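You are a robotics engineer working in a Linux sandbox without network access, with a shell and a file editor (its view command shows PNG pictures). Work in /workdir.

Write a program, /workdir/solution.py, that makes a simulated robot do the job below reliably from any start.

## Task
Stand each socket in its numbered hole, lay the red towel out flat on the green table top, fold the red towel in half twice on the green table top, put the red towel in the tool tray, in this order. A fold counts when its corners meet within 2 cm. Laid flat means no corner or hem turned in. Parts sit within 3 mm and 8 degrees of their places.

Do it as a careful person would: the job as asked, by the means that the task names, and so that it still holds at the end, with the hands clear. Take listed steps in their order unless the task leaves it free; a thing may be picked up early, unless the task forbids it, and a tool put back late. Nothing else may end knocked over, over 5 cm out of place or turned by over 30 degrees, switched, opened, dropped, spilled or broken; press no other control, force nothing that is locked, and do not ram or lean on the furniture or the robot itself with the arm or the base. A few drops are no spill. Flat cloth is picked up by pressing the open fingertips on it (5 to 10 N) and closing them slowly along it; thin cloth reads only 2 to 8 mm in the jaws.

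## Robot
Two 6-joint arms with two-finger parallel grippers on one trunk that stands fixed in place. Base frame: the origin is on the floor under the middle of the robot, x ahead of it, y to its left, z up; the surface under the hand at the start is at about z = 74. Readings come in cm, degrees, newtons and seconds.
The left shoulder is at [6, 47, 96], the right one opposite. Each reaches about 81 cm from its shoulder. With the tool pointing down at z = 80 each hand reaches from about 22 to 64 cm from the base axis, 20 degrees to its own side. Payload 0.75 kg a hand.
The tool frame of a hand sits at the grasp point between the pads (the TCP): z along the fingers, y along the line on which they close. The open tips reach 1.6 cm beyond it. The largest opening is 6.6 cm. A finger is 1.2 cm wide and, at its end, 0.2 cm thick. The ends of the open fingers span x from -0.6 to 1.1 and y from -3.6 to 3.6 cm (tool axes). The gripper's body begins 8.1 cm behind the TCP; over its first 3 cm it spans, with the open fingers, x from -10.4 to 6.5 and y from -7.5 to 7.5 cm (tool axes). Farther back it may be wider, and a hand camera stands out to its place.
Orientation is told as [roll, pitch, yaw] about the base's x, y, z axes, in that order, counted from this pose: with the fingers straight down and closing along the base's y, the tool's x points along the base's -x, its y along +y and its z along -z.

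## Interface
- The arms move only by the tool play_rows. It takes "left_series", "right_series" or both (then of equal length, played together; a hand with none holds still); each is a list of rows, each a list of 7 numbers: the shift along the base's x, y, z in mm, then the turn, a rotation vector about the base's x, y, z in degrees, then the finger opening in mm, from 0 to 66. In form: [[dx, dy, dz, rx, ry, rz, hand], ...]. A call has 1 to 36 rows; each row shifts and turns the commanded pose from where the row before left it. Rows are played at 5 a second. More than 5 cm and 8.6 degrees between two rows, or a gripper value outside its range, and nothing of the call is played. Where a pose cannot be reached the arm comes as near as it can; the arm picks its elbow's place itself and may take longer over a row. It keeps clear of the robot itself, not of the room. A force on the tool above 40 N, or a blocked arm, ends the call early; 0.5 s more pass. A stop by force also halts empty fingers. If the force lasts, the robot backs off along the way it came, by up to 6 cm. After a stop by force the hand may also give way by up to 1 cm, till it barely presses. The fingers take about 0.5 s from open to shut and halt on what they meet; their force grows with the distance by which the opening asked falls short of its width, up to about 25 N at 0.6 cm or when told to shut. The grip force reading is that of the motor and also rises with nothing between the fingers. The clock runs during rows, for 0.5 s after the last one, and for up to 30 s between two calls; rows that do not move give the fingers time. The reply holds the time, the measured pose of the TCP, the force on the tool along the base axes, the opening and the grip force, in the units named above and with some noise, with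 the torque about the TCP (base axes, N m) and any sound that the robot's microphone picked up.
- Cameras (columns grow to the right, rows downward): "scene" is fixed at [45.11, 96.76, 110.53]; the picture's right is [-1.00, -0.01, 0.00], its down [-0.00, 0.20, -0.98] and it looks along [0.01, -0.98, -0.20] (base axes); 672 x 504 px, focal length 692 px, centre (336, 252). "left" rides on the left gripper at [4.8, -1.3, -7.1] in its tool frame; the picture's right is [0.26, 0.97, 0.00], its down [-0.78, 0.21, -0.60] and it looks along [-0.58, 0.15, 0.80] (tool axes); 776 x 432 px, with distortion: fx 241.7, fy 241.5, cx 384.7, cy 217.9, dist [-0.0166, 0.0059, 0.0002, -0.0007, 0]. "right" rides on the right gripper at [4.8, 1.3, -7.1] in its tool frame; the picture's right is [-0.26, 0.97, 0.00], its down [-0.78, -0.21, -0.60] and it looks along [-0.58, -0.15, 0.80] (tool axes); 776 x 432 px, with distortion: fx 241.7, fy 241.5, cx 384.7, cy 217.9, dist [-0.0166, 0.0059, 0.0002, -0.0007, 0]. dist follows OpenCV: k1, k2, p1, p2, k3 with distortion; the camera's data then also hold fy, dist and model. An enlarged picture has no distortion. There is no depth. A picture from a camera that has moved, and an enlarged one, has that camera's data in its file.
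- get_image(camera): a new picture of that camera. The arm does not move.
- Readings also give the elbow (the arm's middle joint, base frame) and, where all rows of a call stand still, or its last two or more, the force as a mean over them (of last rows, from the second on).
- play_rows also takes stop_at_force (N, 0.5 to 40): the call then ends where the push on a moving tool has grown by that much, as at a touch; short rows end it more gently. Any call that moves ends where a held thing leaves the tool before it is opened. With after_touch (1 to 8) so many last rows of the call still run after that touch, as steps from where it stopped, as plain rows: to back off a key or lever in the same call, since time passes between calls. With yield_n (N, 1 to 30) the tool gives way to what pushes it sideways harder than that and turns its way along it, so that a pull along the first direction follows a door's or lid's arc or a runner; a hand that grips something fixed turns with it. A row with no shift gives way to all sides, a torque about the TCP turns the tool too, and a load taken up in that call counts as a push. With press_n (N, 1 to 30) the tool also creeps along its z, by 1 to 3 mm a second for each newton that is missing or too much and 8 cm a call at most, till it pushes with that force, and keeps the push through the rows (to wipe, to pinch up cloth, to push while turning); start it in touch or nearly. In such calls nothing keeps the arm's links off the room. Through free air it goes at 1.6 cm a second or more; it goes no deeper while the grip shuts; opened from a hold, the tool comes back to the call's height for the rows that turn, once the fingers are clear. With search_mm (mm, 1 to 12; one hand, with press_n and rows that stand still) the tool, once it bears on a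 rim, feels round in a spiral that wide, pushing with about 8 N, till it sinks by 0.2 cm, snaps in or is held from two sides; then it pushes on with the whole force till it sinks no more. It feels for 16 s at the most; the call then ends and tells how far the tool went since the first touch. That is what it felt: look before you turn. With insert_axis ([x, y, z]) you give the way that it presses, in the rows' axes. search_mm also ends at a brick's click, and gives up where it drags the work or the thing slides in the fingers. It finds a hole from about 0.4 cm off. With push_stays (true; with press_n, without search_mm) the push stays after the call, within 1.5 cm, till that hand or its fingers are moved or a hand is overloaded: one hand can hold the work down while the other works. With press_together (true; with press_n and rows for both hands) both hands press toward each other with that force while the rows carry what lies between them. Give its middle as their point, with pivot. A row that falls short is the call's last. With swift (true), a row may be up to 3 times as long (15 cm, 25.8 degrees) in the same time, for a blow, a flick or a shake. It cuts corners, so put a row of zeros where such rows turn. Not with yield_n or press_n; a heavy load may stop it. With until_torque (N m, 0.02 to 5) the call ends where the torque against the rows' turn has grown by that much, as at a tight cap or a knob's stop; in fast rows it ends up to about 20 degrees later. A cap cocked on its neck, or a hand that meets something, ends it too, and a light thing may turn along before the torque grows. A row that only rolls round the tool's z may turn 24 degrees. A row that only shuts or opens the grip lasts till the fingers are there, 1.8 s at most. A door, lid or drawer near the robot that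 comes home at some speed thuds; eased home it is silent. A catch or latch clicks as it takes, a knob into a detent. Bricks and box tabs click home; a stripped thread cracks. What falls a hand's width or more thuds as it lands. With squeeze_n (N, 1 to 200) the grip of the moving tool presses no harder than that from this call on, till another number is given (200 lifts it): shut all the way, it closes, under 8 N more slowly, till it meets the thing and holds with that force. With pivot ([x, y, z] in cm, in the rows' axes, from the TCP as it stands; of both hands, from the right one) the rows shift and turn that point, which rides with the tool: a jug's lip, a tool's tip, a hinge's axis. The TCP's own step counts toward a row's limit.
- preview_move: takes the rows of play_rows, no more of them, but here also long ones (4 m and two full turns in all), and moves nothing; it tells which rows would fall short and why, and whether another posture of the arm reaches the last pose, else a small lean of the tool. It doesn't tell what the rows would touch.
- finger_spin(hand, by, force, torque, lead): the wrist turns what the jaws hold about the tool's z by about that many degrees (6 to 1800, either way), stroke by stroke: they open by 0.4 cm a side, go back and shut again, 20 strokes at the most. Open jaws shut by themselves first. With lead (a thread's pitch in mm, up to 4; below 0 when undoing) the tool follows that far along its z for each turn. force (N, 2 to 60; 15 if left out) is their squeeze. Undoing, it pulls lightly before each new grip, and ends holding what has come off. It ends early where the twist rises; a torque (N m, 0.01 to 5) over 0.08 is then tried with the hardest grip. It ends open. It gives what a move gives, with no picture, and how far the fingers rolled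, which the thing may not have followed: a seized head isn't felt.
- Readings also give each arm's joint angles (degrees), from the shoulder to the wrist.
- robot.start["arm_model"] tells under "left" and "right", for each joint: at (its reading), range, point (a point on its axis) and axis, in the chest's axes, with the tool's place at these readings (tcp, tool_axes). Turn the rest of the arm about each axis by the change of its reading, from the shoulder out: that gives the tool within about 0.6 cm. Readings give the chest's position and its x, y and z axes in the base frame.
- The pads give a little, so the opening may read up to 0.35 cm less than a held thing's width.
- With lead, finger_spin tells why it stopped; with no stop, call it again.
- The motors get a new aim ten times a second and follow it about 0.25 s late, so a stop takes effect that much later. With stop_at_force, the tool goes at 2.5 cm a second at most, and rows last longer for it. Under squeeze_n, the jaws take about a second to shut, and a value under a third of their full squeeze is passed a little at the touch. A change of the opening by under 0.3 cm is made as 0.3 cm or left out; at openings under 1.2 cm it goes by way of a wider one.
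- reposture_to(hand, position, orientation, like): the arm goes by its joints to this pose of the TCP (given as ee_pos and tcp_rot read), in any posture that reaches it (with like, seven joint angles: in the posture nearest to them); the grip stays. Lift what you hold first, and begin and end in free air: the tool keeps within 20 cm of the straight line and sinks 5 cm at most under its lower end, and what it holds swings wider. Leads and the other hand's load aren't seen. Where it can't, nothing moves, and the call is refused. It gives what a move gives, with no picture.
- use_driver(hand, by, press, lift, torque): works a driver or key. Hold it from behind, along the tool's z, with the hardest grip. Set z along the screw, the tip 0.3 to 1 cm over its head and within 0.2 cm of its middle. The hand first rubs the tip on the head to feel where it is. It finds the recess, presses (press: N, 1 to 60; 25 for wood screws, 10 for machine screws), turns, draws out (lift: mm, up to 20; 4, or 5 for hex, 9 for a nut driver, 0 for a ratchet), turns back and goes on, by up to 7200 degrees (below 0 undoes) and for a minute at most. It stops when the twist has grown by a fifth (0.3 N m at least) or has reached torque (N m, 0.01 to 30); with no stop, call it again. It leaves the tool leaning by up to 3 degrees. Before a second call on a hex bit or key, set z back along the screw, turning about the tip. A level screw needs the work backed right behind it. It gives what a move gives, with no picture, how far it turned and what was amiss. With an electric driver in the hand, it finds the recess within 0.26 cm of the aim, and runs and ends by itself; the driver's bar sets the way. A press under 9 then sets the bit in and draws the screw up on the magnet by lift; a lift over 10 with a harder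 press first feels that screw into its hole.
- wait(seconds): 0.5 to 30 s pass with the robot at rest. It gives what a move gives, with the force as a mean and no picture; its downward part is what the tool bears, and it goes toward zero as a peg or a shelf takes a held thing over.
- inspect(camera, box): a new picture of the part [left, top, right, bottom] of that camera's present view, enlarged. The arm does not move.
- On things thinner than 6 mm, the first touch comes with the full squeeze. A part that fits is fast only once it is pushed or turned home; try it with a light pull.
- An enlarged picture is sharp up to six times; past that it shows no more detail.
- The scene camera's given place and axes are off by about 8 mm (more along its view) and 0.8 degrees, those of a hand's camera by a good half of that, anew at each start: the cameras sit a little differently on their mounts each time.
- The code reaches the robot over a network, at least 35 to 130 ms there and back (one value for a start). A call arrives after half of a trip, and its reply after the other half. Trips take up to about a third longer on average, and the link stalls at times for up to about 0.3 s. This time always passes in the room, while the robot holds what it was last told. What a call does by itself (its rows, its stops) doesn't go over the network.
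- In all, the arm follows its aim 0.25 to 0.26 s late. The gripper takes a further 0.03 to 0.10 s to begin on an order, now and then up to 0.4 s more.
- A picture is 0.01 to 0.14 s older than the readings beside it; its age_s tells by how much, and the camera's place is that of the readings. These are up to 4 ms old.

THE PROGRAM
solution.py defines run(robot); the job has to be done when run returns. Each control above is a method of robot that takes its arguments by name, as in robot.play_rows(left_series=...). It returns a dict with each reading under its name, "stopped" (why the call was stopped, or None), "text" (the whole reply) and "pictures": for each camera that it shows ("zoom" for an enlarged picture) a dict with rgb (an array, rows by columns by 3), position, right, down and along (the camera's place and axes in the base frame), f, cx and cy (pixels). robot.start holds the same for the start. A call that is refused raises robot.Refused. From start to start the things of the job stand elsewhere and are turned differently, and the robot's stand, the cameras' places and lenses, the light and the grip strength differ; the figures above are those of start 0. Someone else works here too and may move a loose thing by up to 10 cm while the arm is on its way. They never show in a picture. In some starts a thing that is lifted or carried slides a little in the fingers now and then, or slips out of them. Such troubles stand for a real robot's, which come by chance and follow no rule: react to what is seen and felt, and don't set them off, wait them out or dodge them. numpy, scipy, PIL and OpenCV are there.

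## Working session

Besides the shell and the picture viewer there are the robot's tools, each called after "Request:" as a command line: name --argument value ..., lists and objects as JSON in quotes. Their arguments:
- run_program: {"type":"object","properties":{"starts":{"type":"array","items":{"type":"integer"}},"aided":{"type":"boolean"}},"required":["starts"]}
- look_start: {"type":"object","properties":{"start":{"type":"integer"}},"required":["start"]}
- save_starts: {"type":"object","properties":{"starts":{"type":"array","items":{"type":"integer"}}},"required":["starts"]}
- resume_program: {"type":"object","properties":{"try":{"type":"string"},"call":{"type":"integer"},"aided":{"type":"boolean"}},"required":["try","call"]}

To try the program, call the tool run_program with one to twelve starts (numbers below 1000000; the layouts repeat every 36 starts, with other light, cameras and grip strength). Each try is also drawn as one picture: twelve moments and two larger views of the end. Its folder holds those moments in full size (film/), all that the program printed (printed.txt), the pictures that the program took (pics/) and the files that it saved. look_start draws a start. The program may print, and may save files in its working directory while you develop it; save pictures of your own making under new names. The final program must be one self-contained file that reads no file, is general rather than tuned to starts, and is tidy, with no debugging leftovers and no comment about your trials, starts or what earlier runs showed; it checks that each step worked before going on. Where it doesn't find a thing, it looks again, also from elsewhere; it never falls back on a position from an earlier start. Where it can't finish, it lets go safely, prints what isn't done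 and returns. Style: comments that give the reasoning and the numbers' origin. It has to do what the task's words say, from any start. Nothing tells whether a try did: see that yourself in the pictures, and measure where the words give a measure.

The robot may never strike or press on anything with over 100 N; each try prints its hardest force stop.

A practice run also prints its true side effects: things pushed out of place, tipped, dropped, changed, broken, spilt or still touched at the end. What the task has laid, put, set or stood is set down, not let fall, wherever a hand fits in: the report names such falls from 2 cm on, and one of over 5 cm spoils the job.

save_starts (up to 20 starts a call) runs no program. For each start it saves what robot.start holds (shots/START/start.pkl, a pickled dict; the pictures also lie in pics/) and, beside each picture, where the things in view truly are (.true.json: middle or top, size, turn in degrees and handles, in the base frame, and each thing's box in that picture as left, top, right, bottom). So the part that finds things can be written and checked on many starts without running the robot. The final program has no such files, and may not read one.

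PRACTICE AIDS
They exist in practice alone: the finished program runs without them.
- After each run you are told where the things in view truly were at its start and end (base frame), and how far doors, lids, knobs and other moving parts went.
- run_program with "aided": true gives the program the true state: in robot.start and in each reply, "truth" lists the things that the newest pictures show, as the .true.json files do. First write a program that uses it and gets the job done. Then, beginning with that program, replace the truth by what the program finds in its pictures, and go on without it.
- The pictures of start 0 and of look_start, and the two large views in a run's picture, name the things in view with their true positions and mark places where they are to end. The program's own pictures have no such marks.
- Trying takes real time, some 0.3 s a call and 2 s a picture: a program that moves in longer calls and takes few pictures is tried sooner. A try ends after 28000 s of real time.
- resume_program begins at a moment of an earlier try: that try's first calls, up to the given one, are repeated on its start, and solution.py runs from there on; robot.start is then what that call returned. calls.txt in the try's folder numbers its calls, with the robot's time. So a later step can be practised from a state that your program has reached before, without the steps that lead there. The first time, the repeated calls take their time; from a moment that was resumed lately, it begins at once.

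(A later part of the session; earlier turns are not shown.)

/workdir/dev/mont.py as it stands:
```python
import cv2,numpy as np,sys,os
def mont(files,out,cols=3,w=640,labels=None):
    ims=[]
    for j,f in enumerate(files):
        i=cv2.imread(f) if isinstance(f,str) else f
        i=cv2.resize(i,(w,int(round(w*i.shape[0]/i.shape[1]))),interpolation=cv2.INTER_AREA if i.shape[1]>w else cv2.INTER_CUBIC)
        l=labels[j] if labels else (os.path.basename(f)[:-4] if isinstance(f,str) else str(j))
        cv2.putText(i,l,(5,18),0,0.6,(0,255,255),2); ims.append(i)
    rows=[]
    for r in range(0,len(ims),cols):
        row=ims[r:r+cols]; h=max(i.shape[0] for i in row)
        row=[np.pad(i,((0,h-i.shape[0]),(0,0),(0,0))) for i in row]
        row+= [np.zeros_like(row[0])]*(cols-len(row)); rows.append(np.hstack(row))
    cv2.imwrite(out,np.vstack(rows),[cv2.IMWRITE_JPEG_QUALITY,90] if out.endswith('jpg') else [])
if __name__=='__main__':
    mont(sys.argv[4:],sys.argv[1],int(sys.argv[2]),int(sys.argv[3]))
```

```bash
cd /workdir/dev; cat e11.py; cat hooks.py; cat t_out.py; cat devlib.py
```

```text
from p4_towel import *  # dev
from hooks import *  # dev

def meet(tag):
    c = tw(None)[:, :2]
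    note('MEET', tag, 'a', c[0] - c[1], c[3] - c[2], 'b', c[0] - c[3], c[1] - c[2], 'max', norm(c[:, None] - c).max())

def first(t, rng):
    rig, o = t.rig, t.outline
    diag, follow = rng.random() < 0.5, float(rng.random() < 0.5)
    for diag in (diag, True):
        opts, targets = [], []
        for arm, (near, far) in zip(rig.arms, o.corners):
            u, v = o.outward, -arm.side * o.leftward
            a, b = (3.2, 3.2) if diag else (3.3, 2.0)
            opts.append(t.grips_at(arm, far - a * u + b * v, bearing(v - u) if diag else bearing(-u), 0, 5.1 if diag else 4.1))
            targets.append(near + a * u + b * v)
        grips = t.pair(*opts)
        if grips: break
    for g in grips: g.follow = follow
    note('FOLD1 diag', diag, 'follow', follow)
    return t.fold(grips, targets)

def second(t, rng):
    rig, o = t.rig, t.outline
    b, follow, f = rng.choice([3.5, 4.5]), float(rng.random() < 0.5), rng.choice([4.0, 7.0])
    l, r = o.corners.mean(1)
    g = t.grips_at(rig.left, l - b * o.leftward, bearing(-o.leftward), 0, b + 0.8)[0][1]; g.press, g.follow = f, follow
    note('FOLD2 b', b, 'follow', follow, 'f', f)
    return t.fold([g], [r + b * o.leftward])

def stow(t, rng, robot):
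    rig, o = t.rig, t.outline
    b, follow, f, free = rng.choice([4.0, 5.4]), float(rng.random() < 0.5), rng.choice([5.0, 8.0]), rng.random() < 0.6
    l, r = o.corners.mean(1); inward = o.leftward * (1 if free else -1)
    g = t.grips_at(rig.right, (r if free else l) + b * inward, bearing(inward), 0, b + 1.0)[0][1]; g.press, g.follow = f, follow
    note('STOW b', b, 'follow', follow, 'f', f, 'free', free)
    if not t.pinch([g]): return
    L = 19.7 - b; c = np.array([42.0, -12.0])
    def at(y, z): return at_height(c + [0, y], TABLE + z), g.heading
    t.carry({rig.right: [(at_height(g.spot + 4 * inward, TABLE + 11), g.heading), (at_height(g.spot + 9 * inward, TABLE + L + 5), g.heading), at(11.5, L + 5)]}, speed=8, rest=2); tw('hanging'); note(rig.right.opening)
    robot.get_image(camera='scene'); rig.look(rig.left)
    t.carry({rig.right: [at(10.5, L + 1), at(5, L - 3), at(-1.5, 6), at(b - 8.3, 2.6)]}, speed=7)
    t.carry({rig.right: [at(b - 9.8, 1.2)]}, speed=4); tw('laid'); note(rig.right.opening)
    t.release([rig.right])

def job(robot):
    keep('start', robot.start)
    rng = np.random.default_rng(int(robot.start['pictures']['scene']['rgb'].sum()))
    rig = Rig(robot)
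    views = survey(rig)
    t = Towel(rig, [(find_tray(views[:3]), TRAY_SIZE, 78.5), (find_block(views[2:5], range(5)), BLOCK_SIZE, 79)])
    t.look()
    while CLOCK[0] < 420:
        if not t.flatten(): break
        note('FLAT'); first(t, rng); t.let_go = np.zeros((0, 2)); t.look(); meet('fold1')
        o = t.outline
        for _ in range(2):
            if o.depths.max() < 18 and o.widths.min() > 35:
                second(t, rng); t.look(); meet('fold2'); o = t.outline
        for _ in range(3):
            if o.depths.max() < 19 and o.widths.max() < 24 and o.widths.min() > 16:
                stow(t, rng, robot); t.look(); meet('stow'); o = t.outline

run = harness(job)
from p1_core import *  # dev

import pickle, time, os, sys, traceback
np.set_printoptions(precision=2, suppress=True, linewidth=220)
LOG = []; T0 = time.time(); CLOCK = [0.0, 0]; TRUTH = {}
def note(*a):
    a = ['%.2f' % x if isinstance(x, (float, np.floating)) else x for x in a]
    with open('notes.txt', 'a') as f: print('[c%d t%.0f w%.0f]' % (CLOCK[1], CLOCK[0], time.time() - T0), *a, file=f)
class Recorder:
    def __init__(s, robot):
        s.robot = robot; s.start = robot.start; s.Refused = robot.Refused; s.last = robot.start
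        LOG.append(('start', {}, robot.start))
        for t in robot.start.get('truth', []): TRUTH[t['name']] = t
    def __getattr__(s, name):
        def call(**k):
            r = getattr(s.robot, name)(**k); CLOCK[1] += 1
            if 't' in r: CLOCK[0] = r['t']
            if 'left_ee_pos' in r: s.last = r
            for t in r.get('truth', []): TRUTH[t['name']] = t
            q = dict(r)
            if r.get('pictures'): q['pictures'] = {c: {d: e for d, e in p.items() if d != 'rgb'} for c, p in r['pictures'].items()}
            LOG.append((name, k, q))
            if r.get('stopped'): note('STOPPED', r['stopped'])
            for key in r:
                if 'out of reach' in key or 'sound' in key: note('KEY', key, r[key])
            return r
        return call
def tw(tag):
    t = TRUTH.get('red towel')
    if not t: return None
    if tag: note(tag, *[(k, v) if k not in ('own_corners', 'lies_open', 'top_z') else v for k, v in t.items() if k not in ('name', 'box', 'corners', 'centre')])
    return np.array(t['own_corners'])
STATE = {}
def keep(tag, thing):
    STATE[(CLOCK[1], tag)] = pickle.dumps(thing)
def dump():
    pickle.dump(LOG, open('log.pkl', 'wb')); pickle.dump(STATE, open('state.pkl', 'wb'))
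def harness(job):
    def run(robot):
        try: job(Recorder(robot))
        except Exception: note(traceback.format_exc()); print(traceback.format_exc()[-600:])
        dump(); print('calls', CLOCK[1], 't', CLOCK[0], 'wall %.0f' % (time.time() - T0))
    return run
def label(place):
    c = tw(None)
    if c is None: return None
    d = np.linalg.norm(c[:, :2] - place, axis=1)
    return int(d.argmin()) if d.min() < 2.5 else None
from devlib import *
from p4_towel import *
from mont import mont
import sys
def outlines(r):
    cs=sorted(r.V); res=[]
    for (c,tag) in sorted(r.state):
        if tag=='outline':
            k=pickle.loads(r.state[(c,tag)])
            n=k[1] if isinstance(k[1],int) else (3 if not res else 4)
            res.append((c,[r.V[x] for x in cs if x<=c][-n:]))
    return res
def top(views,centre,rad=27,z=74.2,cell=0.1):
    plan=Plan.around(centre,rad,cell); acc=0; W=0
    for v in views:
        cam=v.pose()[0]
        w=v.from_above(plan,z,np.float32(unhidden(v)))*np.exp(-(norm(plan.points-cam[:2])/(cam[2]-z))**2*6)+1e-30
        w=w.astype(np.float64)**4
        acc=acc+v.from_above(plan,z).astype(float)*v.arm.balance*w[...,None]; W=W+w
    im=np.clip(acc/W[...,None],0,255).astype(np.uint8)[::-1,::-1,::-1].copy()
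    n=im.shape[0]
    def px(p):
        q=(np.asarray(p)[...,:2]-plan.low)/plan.cell; return (n-1-q[...,::-1]).round().astype(np.int32)
    return im,px
if __name__=='__main__':
    ims=[];lab=[]
    names=sorted(os.path.basename(p) for a in sys.argv[2:] for p in glob.glob('/workdir/runs/'+a+'*'))
    cols=int(sys.argv[1])
    for n in names:
        r=Run(n); row=0
        for c,views in outlines(r):
            o=Outline(views); im,px=top(views,o.middle)
            cv2.polylines(im,[px(o.line)],True,(255,255,255),1)
            t=r.truth[c].get('red towel')
            if t:
                for i,p in enumerate(t['own_corners']): cv2.putText(im,str(i),tuple(int(a) for a in px(p)+[-7,7]),0,0.8,(255,255,0),2)
            ims.append(im); lab.append('%s c%d a%d'%(n.replace('start',''),c,o.area)); row+=1
        while row%cols: ims.append(np.zeros((540,540,3),np.uint8)); lab.append(''); row+=1
    mont(ims,'/workdir/v/a.jpg',cols,min(400,1600//cols),lab)
import pickle, numpy as np, cv2, json, glob, os
def loadpic(f):
    d=json.load(open(f[:-4]+'.json')); d={k:(np.array(v,float) if isinstance(v,list) else v) for k,v in d.items()}
    d['rgb']=cv2.imread(f)[:,:,::-1].copy(); return d
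def start(s): return pickle.load(open(f'/workdir/shots/{s}/start.pkl','rb'))
class Fake:
    def __init__(s,st): s.start=st
def true(s):
    th={}
    for c in ('scene','right','left'):
        for t in json.load(open(f'/workdir/shots/{s%36}/pics/000_{c}.true.json'))['things']: th[t['name']]=t
    return th
class Run:
    """Views of a recorded run, keyed by my call number."""
    def __init__(s,name,core=None):
        import p1_core as C
        d='/workdir/runs/'+name; s.d=d
        s.log=pickle.load(open(d+'/log.pkl','rb')); s.state={k:v for k,v in pickle.load(open(d+'/state.pkl','rb')).items()}
        st=s.log[0][2]
        if 'arm_model' not in st or len(st.get('pictures',{}))<3: st=pickle.loads([v for k,v in s.state.items() if k[1]=='start'][0])
        s.rig=C.Rig(Fake(st)); s.V={}; s.truth={}; s.pose={}; T={t['name']:t for t in st.get('truth',[])}
        fs=sorted((f for f in glob.glob(d+'/pics/*.png') if '/000_' not in f),key=lambda f:int(os.path.basename(f).split('_')[0]))
        n=sum(1 for x in s.log[1:] if x[0] in('get_image','inspect')); fs=fs[len(fs)-n:]; s.files={}
        for c,(n,a,r) in enumerate(s.log):
            if c==0: continue
            T=dict(T); T.update({t['name']:t for t in r.get('truth',[])}); s.truth[c]=T
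            if n in('get_image','inspect'):
                f=fs[len(s.files)]; s.files[c]=f
                if a['camera']!='scene': s.V[c]=C.View(loadpic(f),getattr(s.rig,a['camera']))
            elif 'left_ee_pos' in r:
                for arm in s.rig.arms: arm.take(r)
        s.errors()
    def get(s,tag,upto=1e9):
        k=[k for k in s.state if k[1]==tag and k[0]<=upto]
        return pickle.loads(s.state[max(k)]) if k else None
    def errors(s,upto=1e9):
        e=s.get('errors',upto)
        if e is not None:
            for a,x in zip(s.rig.arms,e): a.errors=x
```

```bash
cd /workdir/dev; cat p1_core.py
```

```text
"""Sockets into their block; then the towel: laid flat, folded twice and put in the tray.

Lengths are in cm in the base frame and angles in radians, unless a name says otherwise.
"""
import itertools

import cv2
import numpy as np
from scipy import ndimage, optimize
from scipy.spatial.transform import Rotation

TABLE = 74.0                  # height of the table top (robot description)
UP = np.array([0.0, 0.0, 1.0])
DEG = np.pi / 180
FULL_OPEN = 6.6               # largest opening of the jaws
TIP = 1.6                     # the fingertips reach this far beyond the TCP


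class Trouble(Exception):
    """A step cannot be done; the message says which."""


# ---------------------------------------------------------------------------- geometry

def turn(vector):
    """Rotation matrix of a rotation vector."""
    return cv2.Rodrigues(np.asarray(vector, float))[0]


def turn_of(matrix):
    """Rotation vector of a rotation matrix."""
    return Rotation.from_matrix(matrix).as_rotvec()


def about_y(angle):
    c, s = np.cos(angle), np.sin(angle)
    return np.array([[c, 0, s], [0, 1, 0], [-s, 0, c]])


def about_z(angle):
    c, s = np.cos(angle), np.sin(angle)
    return np.array([[c, -s, 0], [s, c, 0], [0, 0, 1]])


def hand_axes(heading, tilt=0.0):
    """Tool axes with level jaws, the fingers leaning from straight down by tilt toward heading."""
    return about_z(heading) @ about_y(np.pi - tilt)


def wrap(angle):
    return (angle + np.pi) % (2 * np.pi) - np.pi


def norm(vector):
    return np.linalg.norm(vector, axis=-1)


def unit(vector):
    return vector / np.maximum(norm(vector), 1e-9)[..., None]


def direction(angle):
    return np.array([np.cos(angle), np.sin(angle)])


def bearing(vector):
    return np.arctan2(vector[1], vector[0])


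def left_of(vector):
    return np.array([-vector[1], vector[0]])


def at_height(points, z):
    """Points of the plan view (x, y), given the height z."""
    points = np.asarray(points, float)[..., :2]
    return np.concatenate([points, np.full(points.shape[:-1] + (1,), z)], -1)


def between(a, b, share):
    """The pose that lies this share of the way from pose a to pose b; a pose is (place, axes)."""
    return a[0] + share * (b[0] - a[0]), turn(share * turn_of(b[1] @ a[1].T)) @ a[1]


# ---------------------------------------------------------------------------- arms

# Link lengths and the crank in the upper arm, from the joint points of arm_model.
UPPER_ARM, FOREARM, HAND, CRANK = 30.585, 30.0, 19.97, 11.23 * DEG
MOVING_JOINTS = [0, 1, 3, 4, 5, 6]      # the third of the seven joints that are read is a dummy
# Half the dead band of each joint: a joint that turns back stands still until its aim has moved
# by twice this. Measured by stepping the tool to and fro and comparing aim and reading.
DEAD_BAND = np.array([0.12, 0.5, 0.45, 0.05, 0.12, 0.05]) * DEG
# To lift the arm, the shoulder needs this much more for each cm that the hand is out.
LIFT_BAND = np.array([0, 0.03, 0, 0, 0, 0]) * DEG
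# Corners of the hand in the tool's axes, from the robot description: the bases of the fingers,
# the bracket on its back, the camera, and the wrist.
HAND_CORNERS = np.array([[x, side * y, z] for side in (-1, 1) for x, y, z in (
    (-1.5, 7.0, -8.1), (1.5, 7.0, -8.1), (-1.5, 7.0, -11.1), (1.5, 7.0, -11.1), (-10.4, 2.5, -8.1),
    (-10.4, 2.5, -13.0), (6.5, 3.5, -7.0), (6.5, 3.5, -11.1), (4.0, 4.0, -22.0), (-4.0, 4.0, -22.0))])
# The same parts as balls of 4 cm radius, for keeping the two hands apart.
HAND_BALLS = np.array([[0, 0, -1], [0, 3.5, -9.5], [0, -3.5, -9.5], [-7, 0, -10.5], [3, 0, -9], [0, 0, -15], [0, 0, -20]])


class Arm:
    """Kinematics of one arm. Its joint readings are off by constant angles, and its camera sits
    a little off its given place; calibrate() finds both, and all poses here are true ones."""

    def __init__(self, name, start):
        model = start["arm_model"][name]
        self.name = name
        self.side = 1 if name == "left" else -1
        self.shoulder = np.array(model["point"][1]) + start["chest position"]
        self.range = np.array(model["range"])[MOVING_JOINTS] * DEG
        # The left arm counts its three rolling joints the other way round.
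        self.signs = np.array([-self.side, 1, 1, -self.side, 1, -self.side])
        self.read = np.array(model["at"])[MOVING_JOINTS] * DEG * self.signs
        place, axes = self.forward(self.read)
        picture = start["pictures"][name]
        self.given_mount = (axes.T @ (picture["position"] - place), axes.T @ picture_axes(picture))
        self.balance = colour_balance(picture["rgb"])
        self.errors = np.zeros(12)      # joint offsets, then shift and turn of the camera
        self.lead = np.zeros(6)         # how far each joint's aim is ahead of the joint
        self.asked = FULL_OPEN
        self.opening = start[name + "_opening"]
        self.force = np.zeros(3)

    def forward(self, q):
        upper, fore = q[1] + CRANK, q[1] + q[2]
        out = UPPER_ARM * np.sin(upper) + FOREARM * np.sin(fore)
        up = UPPER_ARM * np.cos(upper) + FOREARM * np.cos(fore)
        axes = about_z(q[0]) @ about_y(fore) @ about_z(q[3]) @ about_y(q[4]) @ about_z(q[5])
        wrist = self.shoulder + [out * np.cos(q[0]), out * np.sin(q[0]), up]
        return wrist + HAND * axes[:, 2], axes

    def inverse(self, pose, near=None):
        """Joint angles with the elbow up; a pose out of reach gives a straight elbow."""
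        place, axes = pose
        wrist = place - HAND * axes[:, 2] - self.shoulder
        span = norm(wrist)
        bend = np.arccos(np.clip((span ** 2 - UPPER_ARM ** 2 - FOREARM ** 2)
                                 / (2 * UPPER_ARM * FOREARM), -1, 1))
        upper = (np.arctan2(np.hypot(wrist[0], wrist[1]), wrist[2])
                 - np.arctan2(FOREARM * np.sin(bend), UPPER_ARM + FOREARM * np.cos(bend)))
        waist = bearing(wrist)
        m = (about_z(waist) @ about_y(upper + bend)).T @ axes
        q = np.array([waist, upper - CRANK, bend + CRANK, np.arctan2(m[1, 2], m[0, 2]),
                      np.arccos(np.clip(m[2, 2], -1, 1)), np.arctan2(m[2, 1], -m[2, 0])])
        if near is None:
            return q
        # The wrist has a second, flipped posture; an arm under way stays in the nearer one.
        flipped = q * [1, 1, 1, 1, -1, 1] + [0, 0, 0, np.pi, 0, np.pi]
        return near + min(wrap(q - near), wrap(flipped - near), key=norm)

    def margin(self, pose):
        """The angle by which the joints stay inside their useful ranges at this pose. The elbow
        keeps 14 degrees off straight and the wrist 15, as small steps need large turns there."""
        q = self.inverse(pose) - self.errors[:6]
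        low, high = self.range.T.copy()
        low[2], low[4] = CRANK + 14 * DEG, 15 * DEG
        low[3], high[3] = -100 * DEG, 100 * DEG
        return min((q - low).min(), (high - q).min()) - 2 * DEG

    def pose(self):
        return self.forward(self.read + self.errors[:6])

    def tip(self):
        place, axes = self.pose()
        return place + TIP * axes[:, 2]

    def camera(self, read, errors=None):
        errors = self.errors if errors is None else errors
        place, axes = self.forward(read + errors[:6])
        shift, mount = self.given_mount
        return place + axes @ (shift + errors[6:9]), axes @ turn(errors[9:]) @ mount

    def radial(self, point):
        """The heading from the shoulder to a point."""
        return bearing(np.asarray(point)[:2] - self.shoulder[:2])

    def within_band(self, lead, joints):
        out = norm(self.forward(joints)[0][:2] - self.shoulder[:2])
        return np.clip(lead, -DEAD_BAND - LIFT_BAND * out, DEAD_BAND)

    def take(self, reply, aim=None):
        """Note a reply's readings. aim: the last row's joint angles and their lead."""
        name = self.name
        axes = Rotation.from_euler("xyz", reply[name + "_tcp_rot"], degrees=True).as_matrix()
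        coarse = np.array(reply[name + "_joint angles"])[MOVING_JOINTS] * DEG * self.signs
        fine = self.inverse((np.array(reply[name + "_ee_pos"]), axes @ hand_axes(0)), coarse)
        # The pose is read more finely than the joints, but fixes them badly near a singularity.
        read = fine if np.abs(fine - coarse).max() < 0.4 * DEG else coarse
        joints, lead = aim or (self.read, self.lead)
        # A joint that has followed its aim is at the edge of its band, wherever it came to rest.
        followed = (read - self.read) * np.sign(lead) > 0.15 * DEG
        lead = np.where(followed & (np.abs(lead) >= DEAD_BAND), lead, joints + lead - read)
        if "commanded pose is now the measured one" in (reply.get("stopped") or ""):
            lead = np.zeros(6)
        self.lead, self.read = self.within_band(lead, read), read
        self.opening = reply[name + "_opening"]
        self.force = np.array(reply[name + "_wrist_force"])

    def rows(self, poses):
        """Rows that lead through these poses, each joint's aim led across its dead band."""
        path = [self.read]
        for pose in poses:
            path.append(self.inverse(pose, path[-1] + self.errors[:6]) - self.errors[:6])
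        # A joint is worth leading across its band only where it has a tenth of a degree to go.
        moving = np.ptp(path, axis=0) > 0.1 * DEG
        lead, rows = self.lead, []
        before = self.forward(self.read + lead)
        for joints, goal in zip(path, path[1:]):
            lead = self.within_band(lead + 20 * moving * (goal - joints), goal)
            after = self.forward(goal + lead)
            rows.append((np.r_[10 * (after[0] - before[0]), turn_of(after[1] @ before[1].T) / DEG], (goal, lead)))
            before = after
        return rows

    def steered(self, point, target, axes):
        """The pose near axes that takes a point of the hand (in the tool's axes) to target with
        the elbow still. In a short way down the elbow hardly turns, so its dead band would show in
        full as a side step; the wrist, with half the band and half the lever, stands in for it."""
        joints = self.read + self.errors[:6]

        def pose(steps):
            return self.forward(joints + np.insert(steps, 2, 0))

        def misfit(steps):
            place, turned = pose(steps)
            return np.r_[(place + turned @ point - target) / 0.01, turn_of(turned @ axes.T) / DEG]

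        return pose(optimize.least_squares(misfit, np.zeros(5)).x)

    def dipped(self, depth):
        """The pose that lies depth lower by a turn of the shoulder alone."""
        out = norm(self.pose()[0][:2] - self.shoulder[:2])
        return self.forward(self.read + self.errors[:6] + [0, depth / out, 0, 0, 0, 0])


class Rig:
    """The robot: moves, grips and pictures, all in true poses."""

    def __init__(self, robot):
        self.robot = robot
        self.left, self.right = Arm("left", robot.start), Arm("right", robot.start)
        self.arms = (self.left, self.right)
        self.wall = -np.inf             # y of the wall at the table's right end, once it is seen
        self.front = None               # x of the table's near edge, likewise

    def wall_gap(self, pose):
        return (pose[0] + HAND_CORNERS @ pose[1].T)[:, 1].min() - self.wall

    def fits(self, arm, *poses):
        """How freely an arm takes these poses: its least margin, where a cm beyond the first to
        the wall counts like 5 degrees in a joint. Below zero it cannot take them."""
        return min(min(arm.margin(pose), (self.wall_gap(pose) - 1) * 5 * DEG) for pose in poses)

    @staticmethod
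    def hand_gap(left, right):
        a, b = (place + HAND_BALLS @ axes.T for place, axes in (left, right))
        return norm(a[:, None] - b).min() - 8

    def way(self, start, goal, height):
        """Waypoints that rise to height, cross over, keeping off the wall, and come down."""
        ends = [(at_height(place, max(place[2], height)), axes) for place, axes in (start, goal)]
        across = [between(*ends, share) for share in np.linspace(0, 1, 7)]
        across[1:-1] = [(place + [0, max(0, 1.5 - self.wall_gap((place, axes))), 0], axes) for place, axes in across[1:-1]]
        return across + [goal]

    def travel(self, arm, goal, height=84.0, **options):
        return self.go(arm, *self.way(arm.pose(), goal, height), **options)

    def play(self, rows, openings, **options):
        """Play rows ({arm: [(step, aim), ...]}) with an opening for each; True if none stopped."""
        count = len(next(iter(rows.values())))
        for first in range(0, count, 36):
            part = slice(first, first + 36)
            series = {arm.name + "_series": [[*map(float, step), 10 * float(opening)] for
                                             (step, _), opening in zip(rows[arm][part], openings[arm][part])]
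                      for arm in rows}
            reply = self.robot.play_rows(**series, **options)
            for arm in self.arms:
                arm.take(reply, rows[arm][part][-1][1] if arm in rows else None)
            for arm in rows:
                arm.asked = openings[arm][part][-1]
            if reply["stopped"] or any("out of reach" in key for key in reply):
                return False
        return True

    def move(self, paths, speed=16.0, openings=None, rest=0, **options):
        """Move arms together along their waypoints ({arm: [pose, ...]}, equally many), at up to
        speed (cm/s), easing in and out; then stand for rest rows."""
        paths = {arm: [arm.pose()] + list(path) for arm, path in paths.items()}
        # Legs are timed by the slower hand; 30 degrees a second stays inside a row's limit.
        legs = np.max([[max(norm(b[0] - a[0]) / speed, norm(turn_of(b[1] @ a[1].T)) / (30 * DEG))
                        for a, b in zip(path, path[1:])] for path in paths.values()], axis=0)
        marks = np.r_[0, np.cumsum(legs + 1e-6)]
        count = int(np.ceil(marks[-1] * 5))
        pace = np.ones(1) if count <= 1 else np.r_[0.5, np.ones(count - 1), 0.35]
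        where = np.interp(np.cumsum(pace) / pace.sum() * marks[-1], marks, np.arange(len(marks)))
        where = np.r_[where, np.full(rest, where[-1])]
        legs = np.minimum(where.astype(int), len(marks) - 2)
        rows = {arm: arm.rows([between(path[i], path[i + 1], w - i) for i, w in zip(legs, where)])
                for arm, path in paths.items()}
        rows = within_row_limits(rows)
        count = len(next(iter(rows.values())))
        openings = {arm: [(openings or {}).get(arm, arm.asked)] * count for arm in paths}
        return self.play(rows, openings, **options)

    def go(self, arm, *path, opening=None, **options):
        return self.move({arm: path}, openings=None if opening is None else {arm: opening}, **options)

    def settle(self, goals, within=0.15, tries=3):
        """Correct what friction left of the last move, until each TCP is at its goal."""
        for _ in range(tries):
            off = {arm: [goal] for arm, goal in goals.items() if norm(arm.pose()[0] - goal[0]) > within}
            if not off:
                return True
            self.move(off, speed=5)
        return all(norm(arm.pose()[0] - goal[0]) <= 2 * within for arm, goal in goals.items())

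    def jaws(self, openings, **options):
        """Stand still and take the jaws through these openings ({arm: [cm, ...]})."""
        rows = {arm: [(np.zeros(6), None)] * len(steps) for arm, steps in openings.items()}
        return self.play(rows, openings, **options)

    def look(self, arm):
        return View(self.robot.get_image(camera=arm.name)["pictures"][arm.name], arm)


def within_row_limits(rows):
    """Split the rows that would pass the limit of 5 cm and 8.6 degrees."""
    split = {arm: [] for arm in rows}
    for group in zip(*rows.values()):
        parts = 1 + int(max(max(norm(step[:3]) / 49, norm(step[3:]) / 8.5) for step, _ in group))
        for arm, (step, aim) in zip(rows, group):
            split[arm] += [(step / parts, aim)] * parts
    return split


# ---------------------------------------------------------------------------- pictures

def picture_axes(picture):
    u, _, vt = np.linalg.svd(np.array([picture["right"], picture["down"], picture["along"]]).T)
    return u @ vt


def hsv(rgb):
    """Hue in degrees (-180 to 180, red at 0), saturation and brightness (0 to 1)."""
    smooth = cv2.GaussianBlur(rgb.astype(np.float32) / 255, (0, 0), 0.7)
    hue, saturation, value = cv2.split(cv2.cvtColor(smooth, cv2.COLOR_RGB2HSV))
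    return np.where(hue > 180, hue - 360, hue), saturation, value


def colour_balance(rgb):
    """Gains that undo a camera's colour cast, by giving the table top one fixed green."""
    hue, saturation, value = hsv(rgb)
    table = (hue > 75) & (saturation > 0.2) & (value > 0.15)
    if table.mean() < 0.01:
        return np.ones(3)
    return np.array([0.70, 1.0, 0.76]) / np.median(rgb[table] / np.maximum(rgb[table][:, 1:2], 1), axis=0)


class Plan:
    """A grid over the table, onto which pictures are redrawn as if seen from straight above.
    Rows run along x and columns along y."""

    def __init__(self, low, high, cell):
        self.low, self.cell = np.array(low, float), cell
        self.points = np.stack(np.meshgrid(np.arange(low[0], high[0], cell),
                                           np.arange(low[1], high[1], cell), indexing="ij"), -1)

    @classmethod
    def around(cls, centre, radius, cell):
        return cls(np.asarray(centre)[:2] - radius, np.asarray(centre)[:2] + radius, cell)

    def place(self, row_column):
        return self.low + self.cell * np.asarray(row_column, float)

    def sample(self, image, points):
        index = (np.asarray(points)[..., :2] - self.low) / self.cell
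        return ndimage.map_coordinates(image.astype(np.float32), np.moveaxis(index, -1, 0), order=1)


class View:
    """A hand camera's picture. It keeps the joint readings, so its pose follows the calibration."""

    def __init__(self, picture, arm):
        self.arm, self.rgb, self.opening = arm, picture["rgb"], arm.opening
        self.focal = np.array([picture["f"], picture.get("fy", picture["f"])])
        self.centre = np.array([picture["cx"], picture["cy"]])
        self.dist = np.array(picture.get("dist", np.zeros(5)), float)
        self.read = arm.read

    def pose(self):
        return self.arm.camera(self.read)

    def pixels(self, points):
        """Where points appear; those behind the camera are put far outside the picture."""
        place, axes = self.pose()
        local = (points - place) @ axes
        depth = np.maximum(local[..., 2], 1e-3)
        x, y = local[..., 0] / depth, local[..., 1] / depth
        r2 = np.minimum(x * x + y * y, 6)
        k1, k2, p1, p2, k3 = self.dist
        gain = 1 + r2 * (k1 + r2 * (k2 + r2 * k3))
        bent = np.stack([x * gain + 2 * p1 * x * y + p2 * (r2 + 2 * x * x),
                         y * gain + 2 * p2 * x * y + p1 * (r2 + 2 * y * y)], -1)
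        return np.where(local[..., 2:] > 0.5, bent * self.focal + self.centre, -1e4)

    def sights(self, pixels):
        """Lines of sight through pixels, in the camera's axes, with depth 1."""
        matrix = np.array([[self.focal[0], 0, self.centre[0]], [0, self.focal[1], self.centre[1]], [0, 0, 1]])
        flat = cv2.undistortPoints(np.array(pixels, float).reshape(-1, 1, 2), matrix, self.dist)
        return at_height(flat.reshape(-1, 2), 1.0)

    def from_above(self, plan, z, image=None):
        """The picture (or an image of its size) redrawn on the level z."""
        pixels = self.pixels(at_height(plan.points, z)).astype(np.float32)
        return cv2.remap(self.rgb if image is None else image, pixels, None, cv2.INTER_LINEAR)

    def sees(self, plan, z, slant):
        """Which points of a plan lie no farther out than slant times the camera's height over z."""
        camera = self.pose()[0]
        return norm(plan.points - camera[:2]) < slant * (camera[2] - z)

    def colours(self):
        return hsv(self.rgb * self.arm.balance)

    def green(self):
        hue, saturation, value = self.colours()
        return ((hue > 75) | (hue < -175)) & (saturation > 0.16) & (value > 0.07)

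    def red(self):
        hue, saturation, value = self.colours()
        return (hue > -25) & (hue < 17) & (saturation > 0.35) & (value > 0.06)


def disc(radius):
    size = 2 * int(round(radius)) + 1
    return cv2.getStructuringElement(cv2.MORPH_ELLIPSE, (size, size))


# ---------------------------------------------------------------------------- calibration

def table_marks(view):
    """Stains of the table top in a view: their places, lines of sight and SIFT descriptors."""
    camera = view.pose()[0]
    # Beyond 2.4 times the camera's height (25 degrees above the table) the stains smear.
    reach = min(2.4 * (camera[2] - TABLE), 50)
    plan = Plan.around(camera, reach, 0.15)
    green = view.from_above(plan, TABLE, view.green().astype(np.uint8))
    green = cv2.morphologyEx(green, cv2.MORPH_CLOSE, disc(3)) & (norm(plan.points - camera[:2]) < reach)
    green = cv2.erode(green, disc(4))
    weight = green.astype(np.float32)
    light = np.log(view.from_above(plan, TABLE)[..., 1].astype(np.float32) + 5)
    # Taking out the local mean takes out shadows and the exposure.
    light -= cv2.blur(light * weight, (35, 35)) / (cv2.blur(weight, (35, 35)) + 1e-3)
    image = np.clip(128 + 400 * light * weight, 0, 255).astype(np.uint8)
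    keys, descriptors = cv2.SIFT_create(1200, contrastThreshold=0.02).detectAndCompute(image, green)
    if len(keys) < 12:
        return None
    places = plan.place([key.pt[::-1] for key in keys])
    return places, view.sights(view.pixels(at_height(places, TABLE))), descriptors


def shared_marks(a, b):
    """Lines of sight of up to 60 stains that two views both show."""
    pairs = np.array([(m.queryIdx, m.trainIdx) for m, n in cv2.BFMatcher().knnMatch(a[2], b[2], k=2)
                      if m.distance < 0.8 * n.distance]).reshape(-1, 2)
    # 6 degrees of error in both views part a stain's two places by less than 14 cm.
    pairs = pairs[norm(a[0][pairs[:, 0]] - b[0][pairs[:, 1]]) < 14]
    if len(pairs) < 12:
        return None
    _, good = cv2.findHomography(a[0][pairs[:, 0]], b[0][pairs[:, 1]], cv2.RANSAC, 0.25)
    if good is None or good.sum() < 12:
        return None
    pairs = pairs[good.ravel() > 0]
    pairs = pairs[np.linspace(0, len(pairs) - 1, min(60, len(pairs))).astype(int)]
    return a[1][pairs[:, 0]], b[1][pairs[:, 1]]


class Calibration:
    """Finds both arms' errors: with the right ones, every stain of the table top lies at one and
    the same place in all pictures that show it."""

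    # Expected sizes of the errors, from the robot description: joints, camera shift, camera turn.
    SPREAD = np.tile([3 * DEG] * 6 + [0.6] * 3 + [0.5 * DEG] * 3, 2)

    def __init__(self, rig):
        self.arms, self.views, self.marks, self.links = rig.arms, [], [], []
        self.doubt = np.diag(self.SPREAD ** 2)

    def add(self, view):
        marks = table_marks(view)
        if marks is None:
            return
        for other, known in enumerate(self.marks):
            shared = shared_marks(marks, known)
            if shared is not None:
                self.links.append((len(self.views), other, *shared))
        self.views.append(view)
        self.marks.append(marks)

    def misfit(self, errors):
        """In pixels, how far each stain seen in one view falls from where the other view has it."""
        own = dict(zip(self.arms, errors.reshape(2, 12)))
        poses = [view.arm.camera(view.read, own[view.arm]) for view in self.views]
        misses = []
        for i, j, a, b in self.links:
            for (p, axes), (q, other_axes), here, there in ((poses[i], poses[j], a, b), (poses[j], poses[i], b, a)):
                rays = here @ axes.T
                local = (p + rays * (TABLE - p[2]) / rays[:, 2:] - q) @ other_axes
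                misses.append(local[:, :2] / local[:, 2:] - there[:, :2])
        return np.concatenate(misses) * self.views[0].focal[0]

    def solve(self):
        """Gauss-Newton steps that trust large misses less and less; gives the median miss."""
        if not self.links:
            return np.inf
        errors = np.concatenate([arm.errors for arm in self.arms])
        for _ in range(10):
            miss = self.misfit(errors)
            scale = max(1.0, 2 * np.median(norm(miss)))
            weight = np.repeat(1 / (1 + (norm(miss) / scale) ** 2), 2)
            slopes = np.array([(self.misfit(errors + step) - miss).ravel() / 1e-3
                               for step in np.diag(1e-3 * self.SPREAD)])
            normal = (slopes * weight) @ slopes.T + np.eye(24)
            step = np.linalg.solve(normal, slopes @ (weight * miss.ravel()) + errors / self.SPREAD)
            errors = errors - step * self.SPREAD
            if np.abs(step).max() < 0.01:
                break
        for arm, own in zip(self.arms, errors.reshape(2, 12)):
            arm.errors = own
        self.doubt = np.linalg.inv(normal) * np.outer(self.SPREAD, self.SPREAD)
        return np.median(norm(self.misfit(errors)))
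```

```bash
cd /workdir/dev; python3 t_out.py 7 016_start1 2>&1 | tail -3; ls ../runs | grep 016
```

```text
016_start0
016_start1
016_start11
016_start14
016_start16
016_start2
016_start20
016_start26
016_start31
016_start33
016_start5
016_start8
```

View /workdir/v/a.jpg

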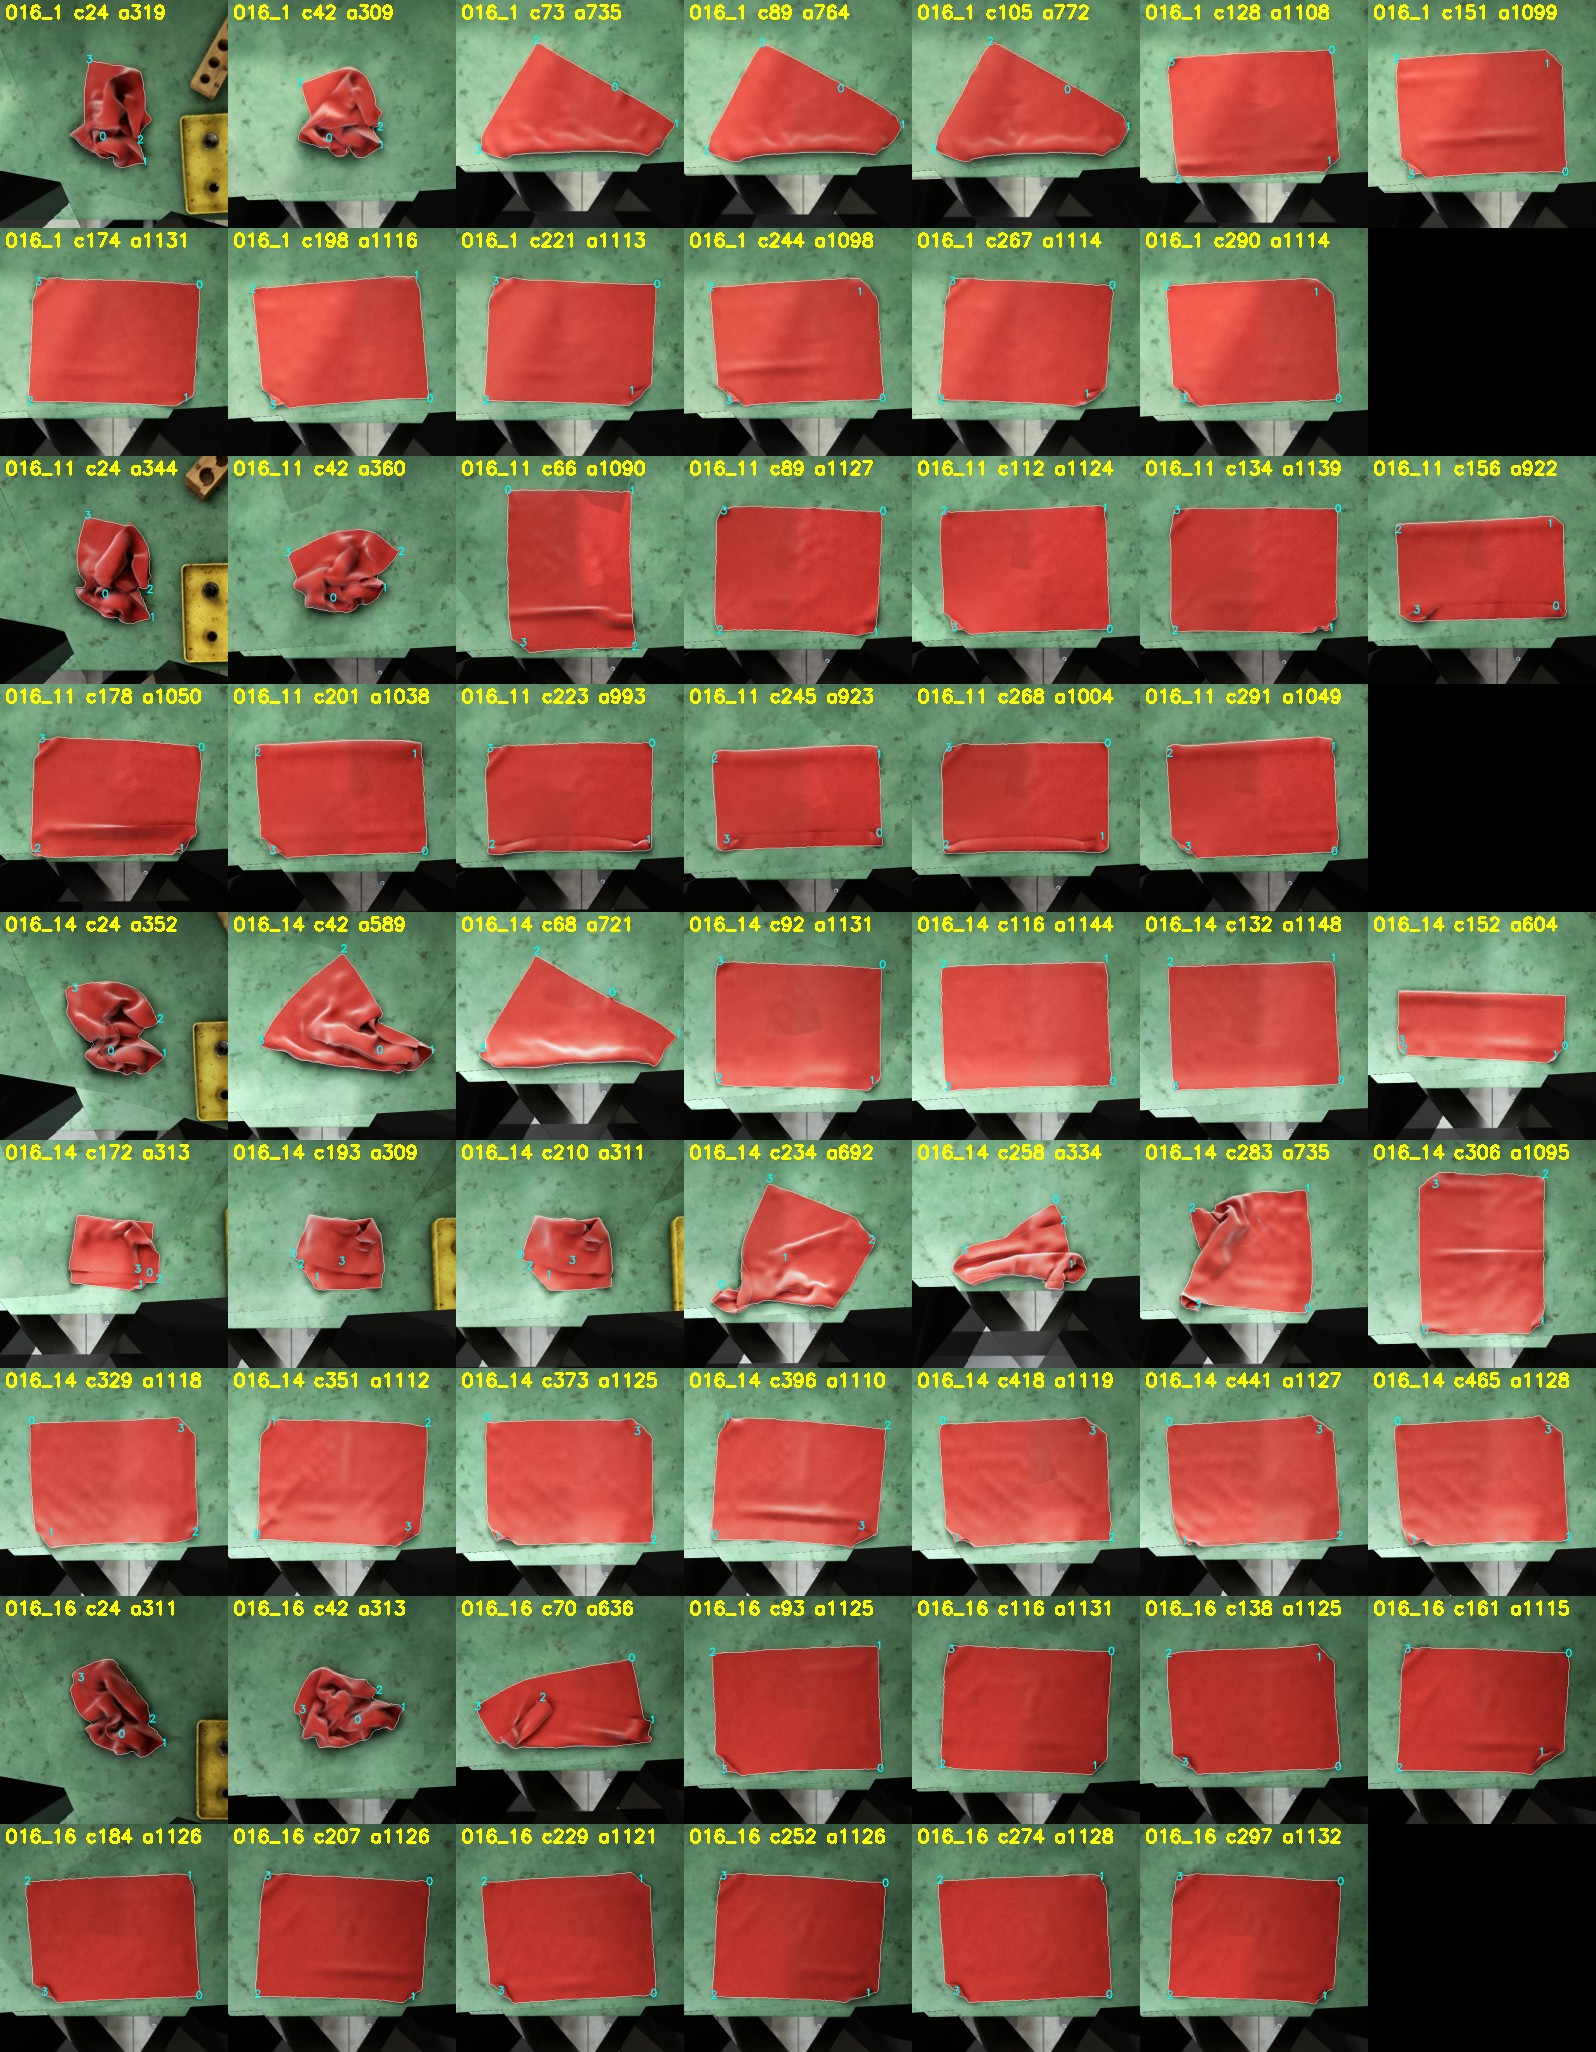

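```bash
cd /workdir/runs; grep -E "OUTLINE|CHOSEN|eased|FOLD|MEET|FLAT|STOW|spread|pinch " 016_start1/notes.txt | cut -c1-190 | head -70
```

```text
[c24 t34 w79] OUTLINE area 319 middle [ 50.24 -16.1 ] [20.41 24.72] [15.81 14.19] [0.08 0.81 3.01 1.23]
[c31 t52 w171] pinch ('right', 5.1, 4.0, 0.0, 0, 0.5, 0.42, 4.0)
[c42 t68 w236] OUTLINE area 309 middle [45.95  6.57] [14.97 24.18] [18.08 16.64] [0.21 0.27 3.4  3.42]
[c42 t68 w236] CHOSEN 0.33 [52.8  16.19] 0.82 3 [38.41 -3.07] 0.52 1 best 0.33
[c48 t85 w313] pinch ('left', 5.1, 4.0, 0.0, 0, 0.24, 0.24, 27.0) ('right', 5.1, 4.0, 0.0, 0, 0.22, 0.22, 26.4)
[c48 t85 w313] spread False 46 (-24, 0) (-12, 34) gap 5.68
[c61 t105 w422] eased 37.49 0.22 0.22
[c73 t125 w485] OUTLINE area 735 middle [38.95  4.05] [29.83 19.34] [37.2  38.37] [1.91 0.12 7.9  0.77]
[c73 t125 w485] CHOSEN 1.40 [55.8  11.68] 0.99 2 [ 36.55 -20.71] 0.90 1 best 1.40
[c79 t143 w520] pinch ('left', 5.1, 4.0, 0.0, 5, 0.0, 0.0, 20.9) ('right', 5.1, 4.0, 0.0, 0, 0.19, 0.19, 26.2)
[c89 t155 w542] OUTLINE area 764 middle [39.74  2.46] [30.  23.8] [32.79 40.63] [1.21 1.02 8.5  2.74]
[c89 t155 w542] CHOSEN 0.81 [56.14 10.55] 0.45 2 [ 37.15 -21.97] 0.26 1 best 0.81
[c95 t172 w571] pinch ('left', 5.1, 4.0, 0.0, 10, 0.46, 0.0, 21.5) ('right', 5.1, 4.0, 0.0, 0, 0.53, 0.19, 27.2)
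[c105 t184 w591] OUTLINE area 772 middle [40.33  0.81] [29.85 25.01] [32.22 40.62] [1.16 0.7  9.47 2.88]
[c105 t184 w591] CHOSEN 0.70 [57.18  8.93] 0.62 2 [ 37.03 -23.47] 0.16 1 best 0.70
[c111 t206 w634] pinch ('left', 5.1, 4.0, 0.0, 15, 0.54, 0.21, 26.9) ('right', 5.1, 4.0, 0.0, 0, 0.19, 0.19, 26.7)
[c111 t206 w634] spread True 30 (-74, -100) (0, 100) gap 14.37
[c116 t216 w663] eased 33.09 0.19 0.19
[c128 t237 w720] OUTLINE area 1108 middle [41.66  4.28] [28.78 28.83] [38.71 38.97] [0.23 0.96 2.24 0.55]
[c128 t237 w720] CHOSEN 1.44 [54.61 23.85] 0.34 3 [ 56.53 -13.84] 0.72 0 best 1.44
[c134 t253 w755] pinch ('left', 5.1, 4.0, 0.0, 0, 0.24, 0.24, 26.9) ('right', 5.1, 4.0, 0.0, 5, 0.24, 0.24, 27.2)
[c134 t253 w755] spread True -3 (-49, -100) (49, 100) gap 15.24
[c139 t262 w783] eased 34.14 0.24 0.24
[c151 t282 w837] OUTLINE area 1099 middle [43.78  5.65] [28.22 28.75] [38.89 39.35] [2.23 0.72 0.13 2.53]
[c151 t282 w837] CHOSEN 0.71 [56.67 25.47] 0.76 2 [58.93 -9.42] 0.10 None best 0.71
[c157 t304 w884] pinch ('left', 5.1, 4.0, 0.0, 0, 0.38, 0.29, 2.9) ('right', 5.1, 4.0, 0.0, 20, 0.42, 0.27, 5.0)
[c157 t304 w884] spread True -2 (-47, -100) (71, 100) gap 13.79
[c162 t313 w907] eased 33.51 0.18 0.29
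[c174 t334 w950] OUTLINE area 1131 middle [43.46  0.87] [29.19 28.94] [39.04 39.33] [0.33 1.16 1.89 0.62]
[c174 t334 w950] CHOSEN 1.46 [58.35 18.52] 0.33 3 [ 56.77 -19.21] 0.78 0 best 1.46
[c180 t354 w988] pinch ('left', 5.1, 4.0, 0.0, 0, 0.43, 0.24, 26.7) ('right', 5.1, 4.0, 0.0, 0, 0.35, 0.34, 4.3)
[c180 t354 w988] spread True 2 (-50, -100) (44, 100) gap 15.01
[c186 t365 w1022] eased 36.35 0.24 0.18
[c198 t386 w1080] OUTLINE area 1116 middle [44.47  7.32] [28.54 28.99] [38.92 39.39] [2.05 0.38 0.06 0.86]
[c198 t386 w1080] CHOSEN 1.94 [56.88 28.05] 0.89 2 [ 59.91 -10.07] 0.49 1 best 1.94
[c204 t406 w1135] pinch ('left', 5.1, 4.0, 0.0, 0, 0.46, 0.22, 27.1) ('right', 5.1, 4.0, 0.0, 20, 0.22, 0.22, 26.5)
[c204 t406 w1135] spread True -4 (-42, -100) (54, 100) gap 15.66
[c209 t415 w1163] eased 34.28 0.22 0.22
[c221 t436 w1219] OUTLINE area 1113 middle [43.8   2.13] [28.91 28.42] [39.21 39.28] [0.29 1.16 3.05 0.11]
[c221 t436 w1219] CHOSEN 1.97 [58.77 19.51] 0.44 3 [ 57.19 -18.18] 0.98 0 best 1.97
[c227 t452 w1257] pinch ('left', 5.1, 4.0, 0.0, 0, 0.26, 0.26, 27.1) ('right', 5.1, 4.0, 0.0, 0, 0.5, 0.22, 27.6)
[c227 t452 w1257] spread True 2 (-53, -100) (44, 100) gap 15.13
[c232 t461 w1286] eased 33.82 0.26 0.21
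[c244 t482 w1343] OUTLINE area 1098 middle [43.39  6.21] [27.98 29.1 ] [38.73 39.59] [2.45 0.58 0.33 2.91]
[c244 t482 w1343] CHOSEN 0.63 [55.93 26.64] 0.79 2 [58.37 -8.28] 0.08 None best 0.63
[c250 t500 w1381] pinch ('left', 5.1, 4.0, 0.0, 0, 0.38, 0.29, 3.5) ('right', 5.1, 4.0, 0.0, 20, 0.3, 0.29, 8.1)
[c250 t500 w1381] spread True -2 (-41, -100) (69, 100) gap 13.40
[c255 t508 w1410] eased 32.45 0.26 0.29
[c267 t529 w1469] OUTLINE area 1114 middle [43.75  1.09] [28.81 28.72] [39.12 39.28] [0.4  1.18 2.89 0.65]
[c267 t529 w1469] CHOSEN 1.36 [58.46 18.43] 0.31 3 [ 56.76 -19.13] 0.71 0 best 1.36
[c273 t545 w1506] pinch ('left', 5.1, 4.0, 0.0, 0, 0.26, 0.26, 26.5) ('right', 5.1, 4.0, 0.0, 0, 0.29, 0.27, 6.8)
[c273 t545 w1506] spread True 2 (-50, -100) (44, 100) gap 14.84
[c278 t554 w1537] eased 33.48 0.26 0.26
[c290 t575 w1597] OUTLINE area 1114 middle [43.96  5.87] [28.66 29.  ] [39.12 39.54] [2.88 0.55 0.43 2.69]
```

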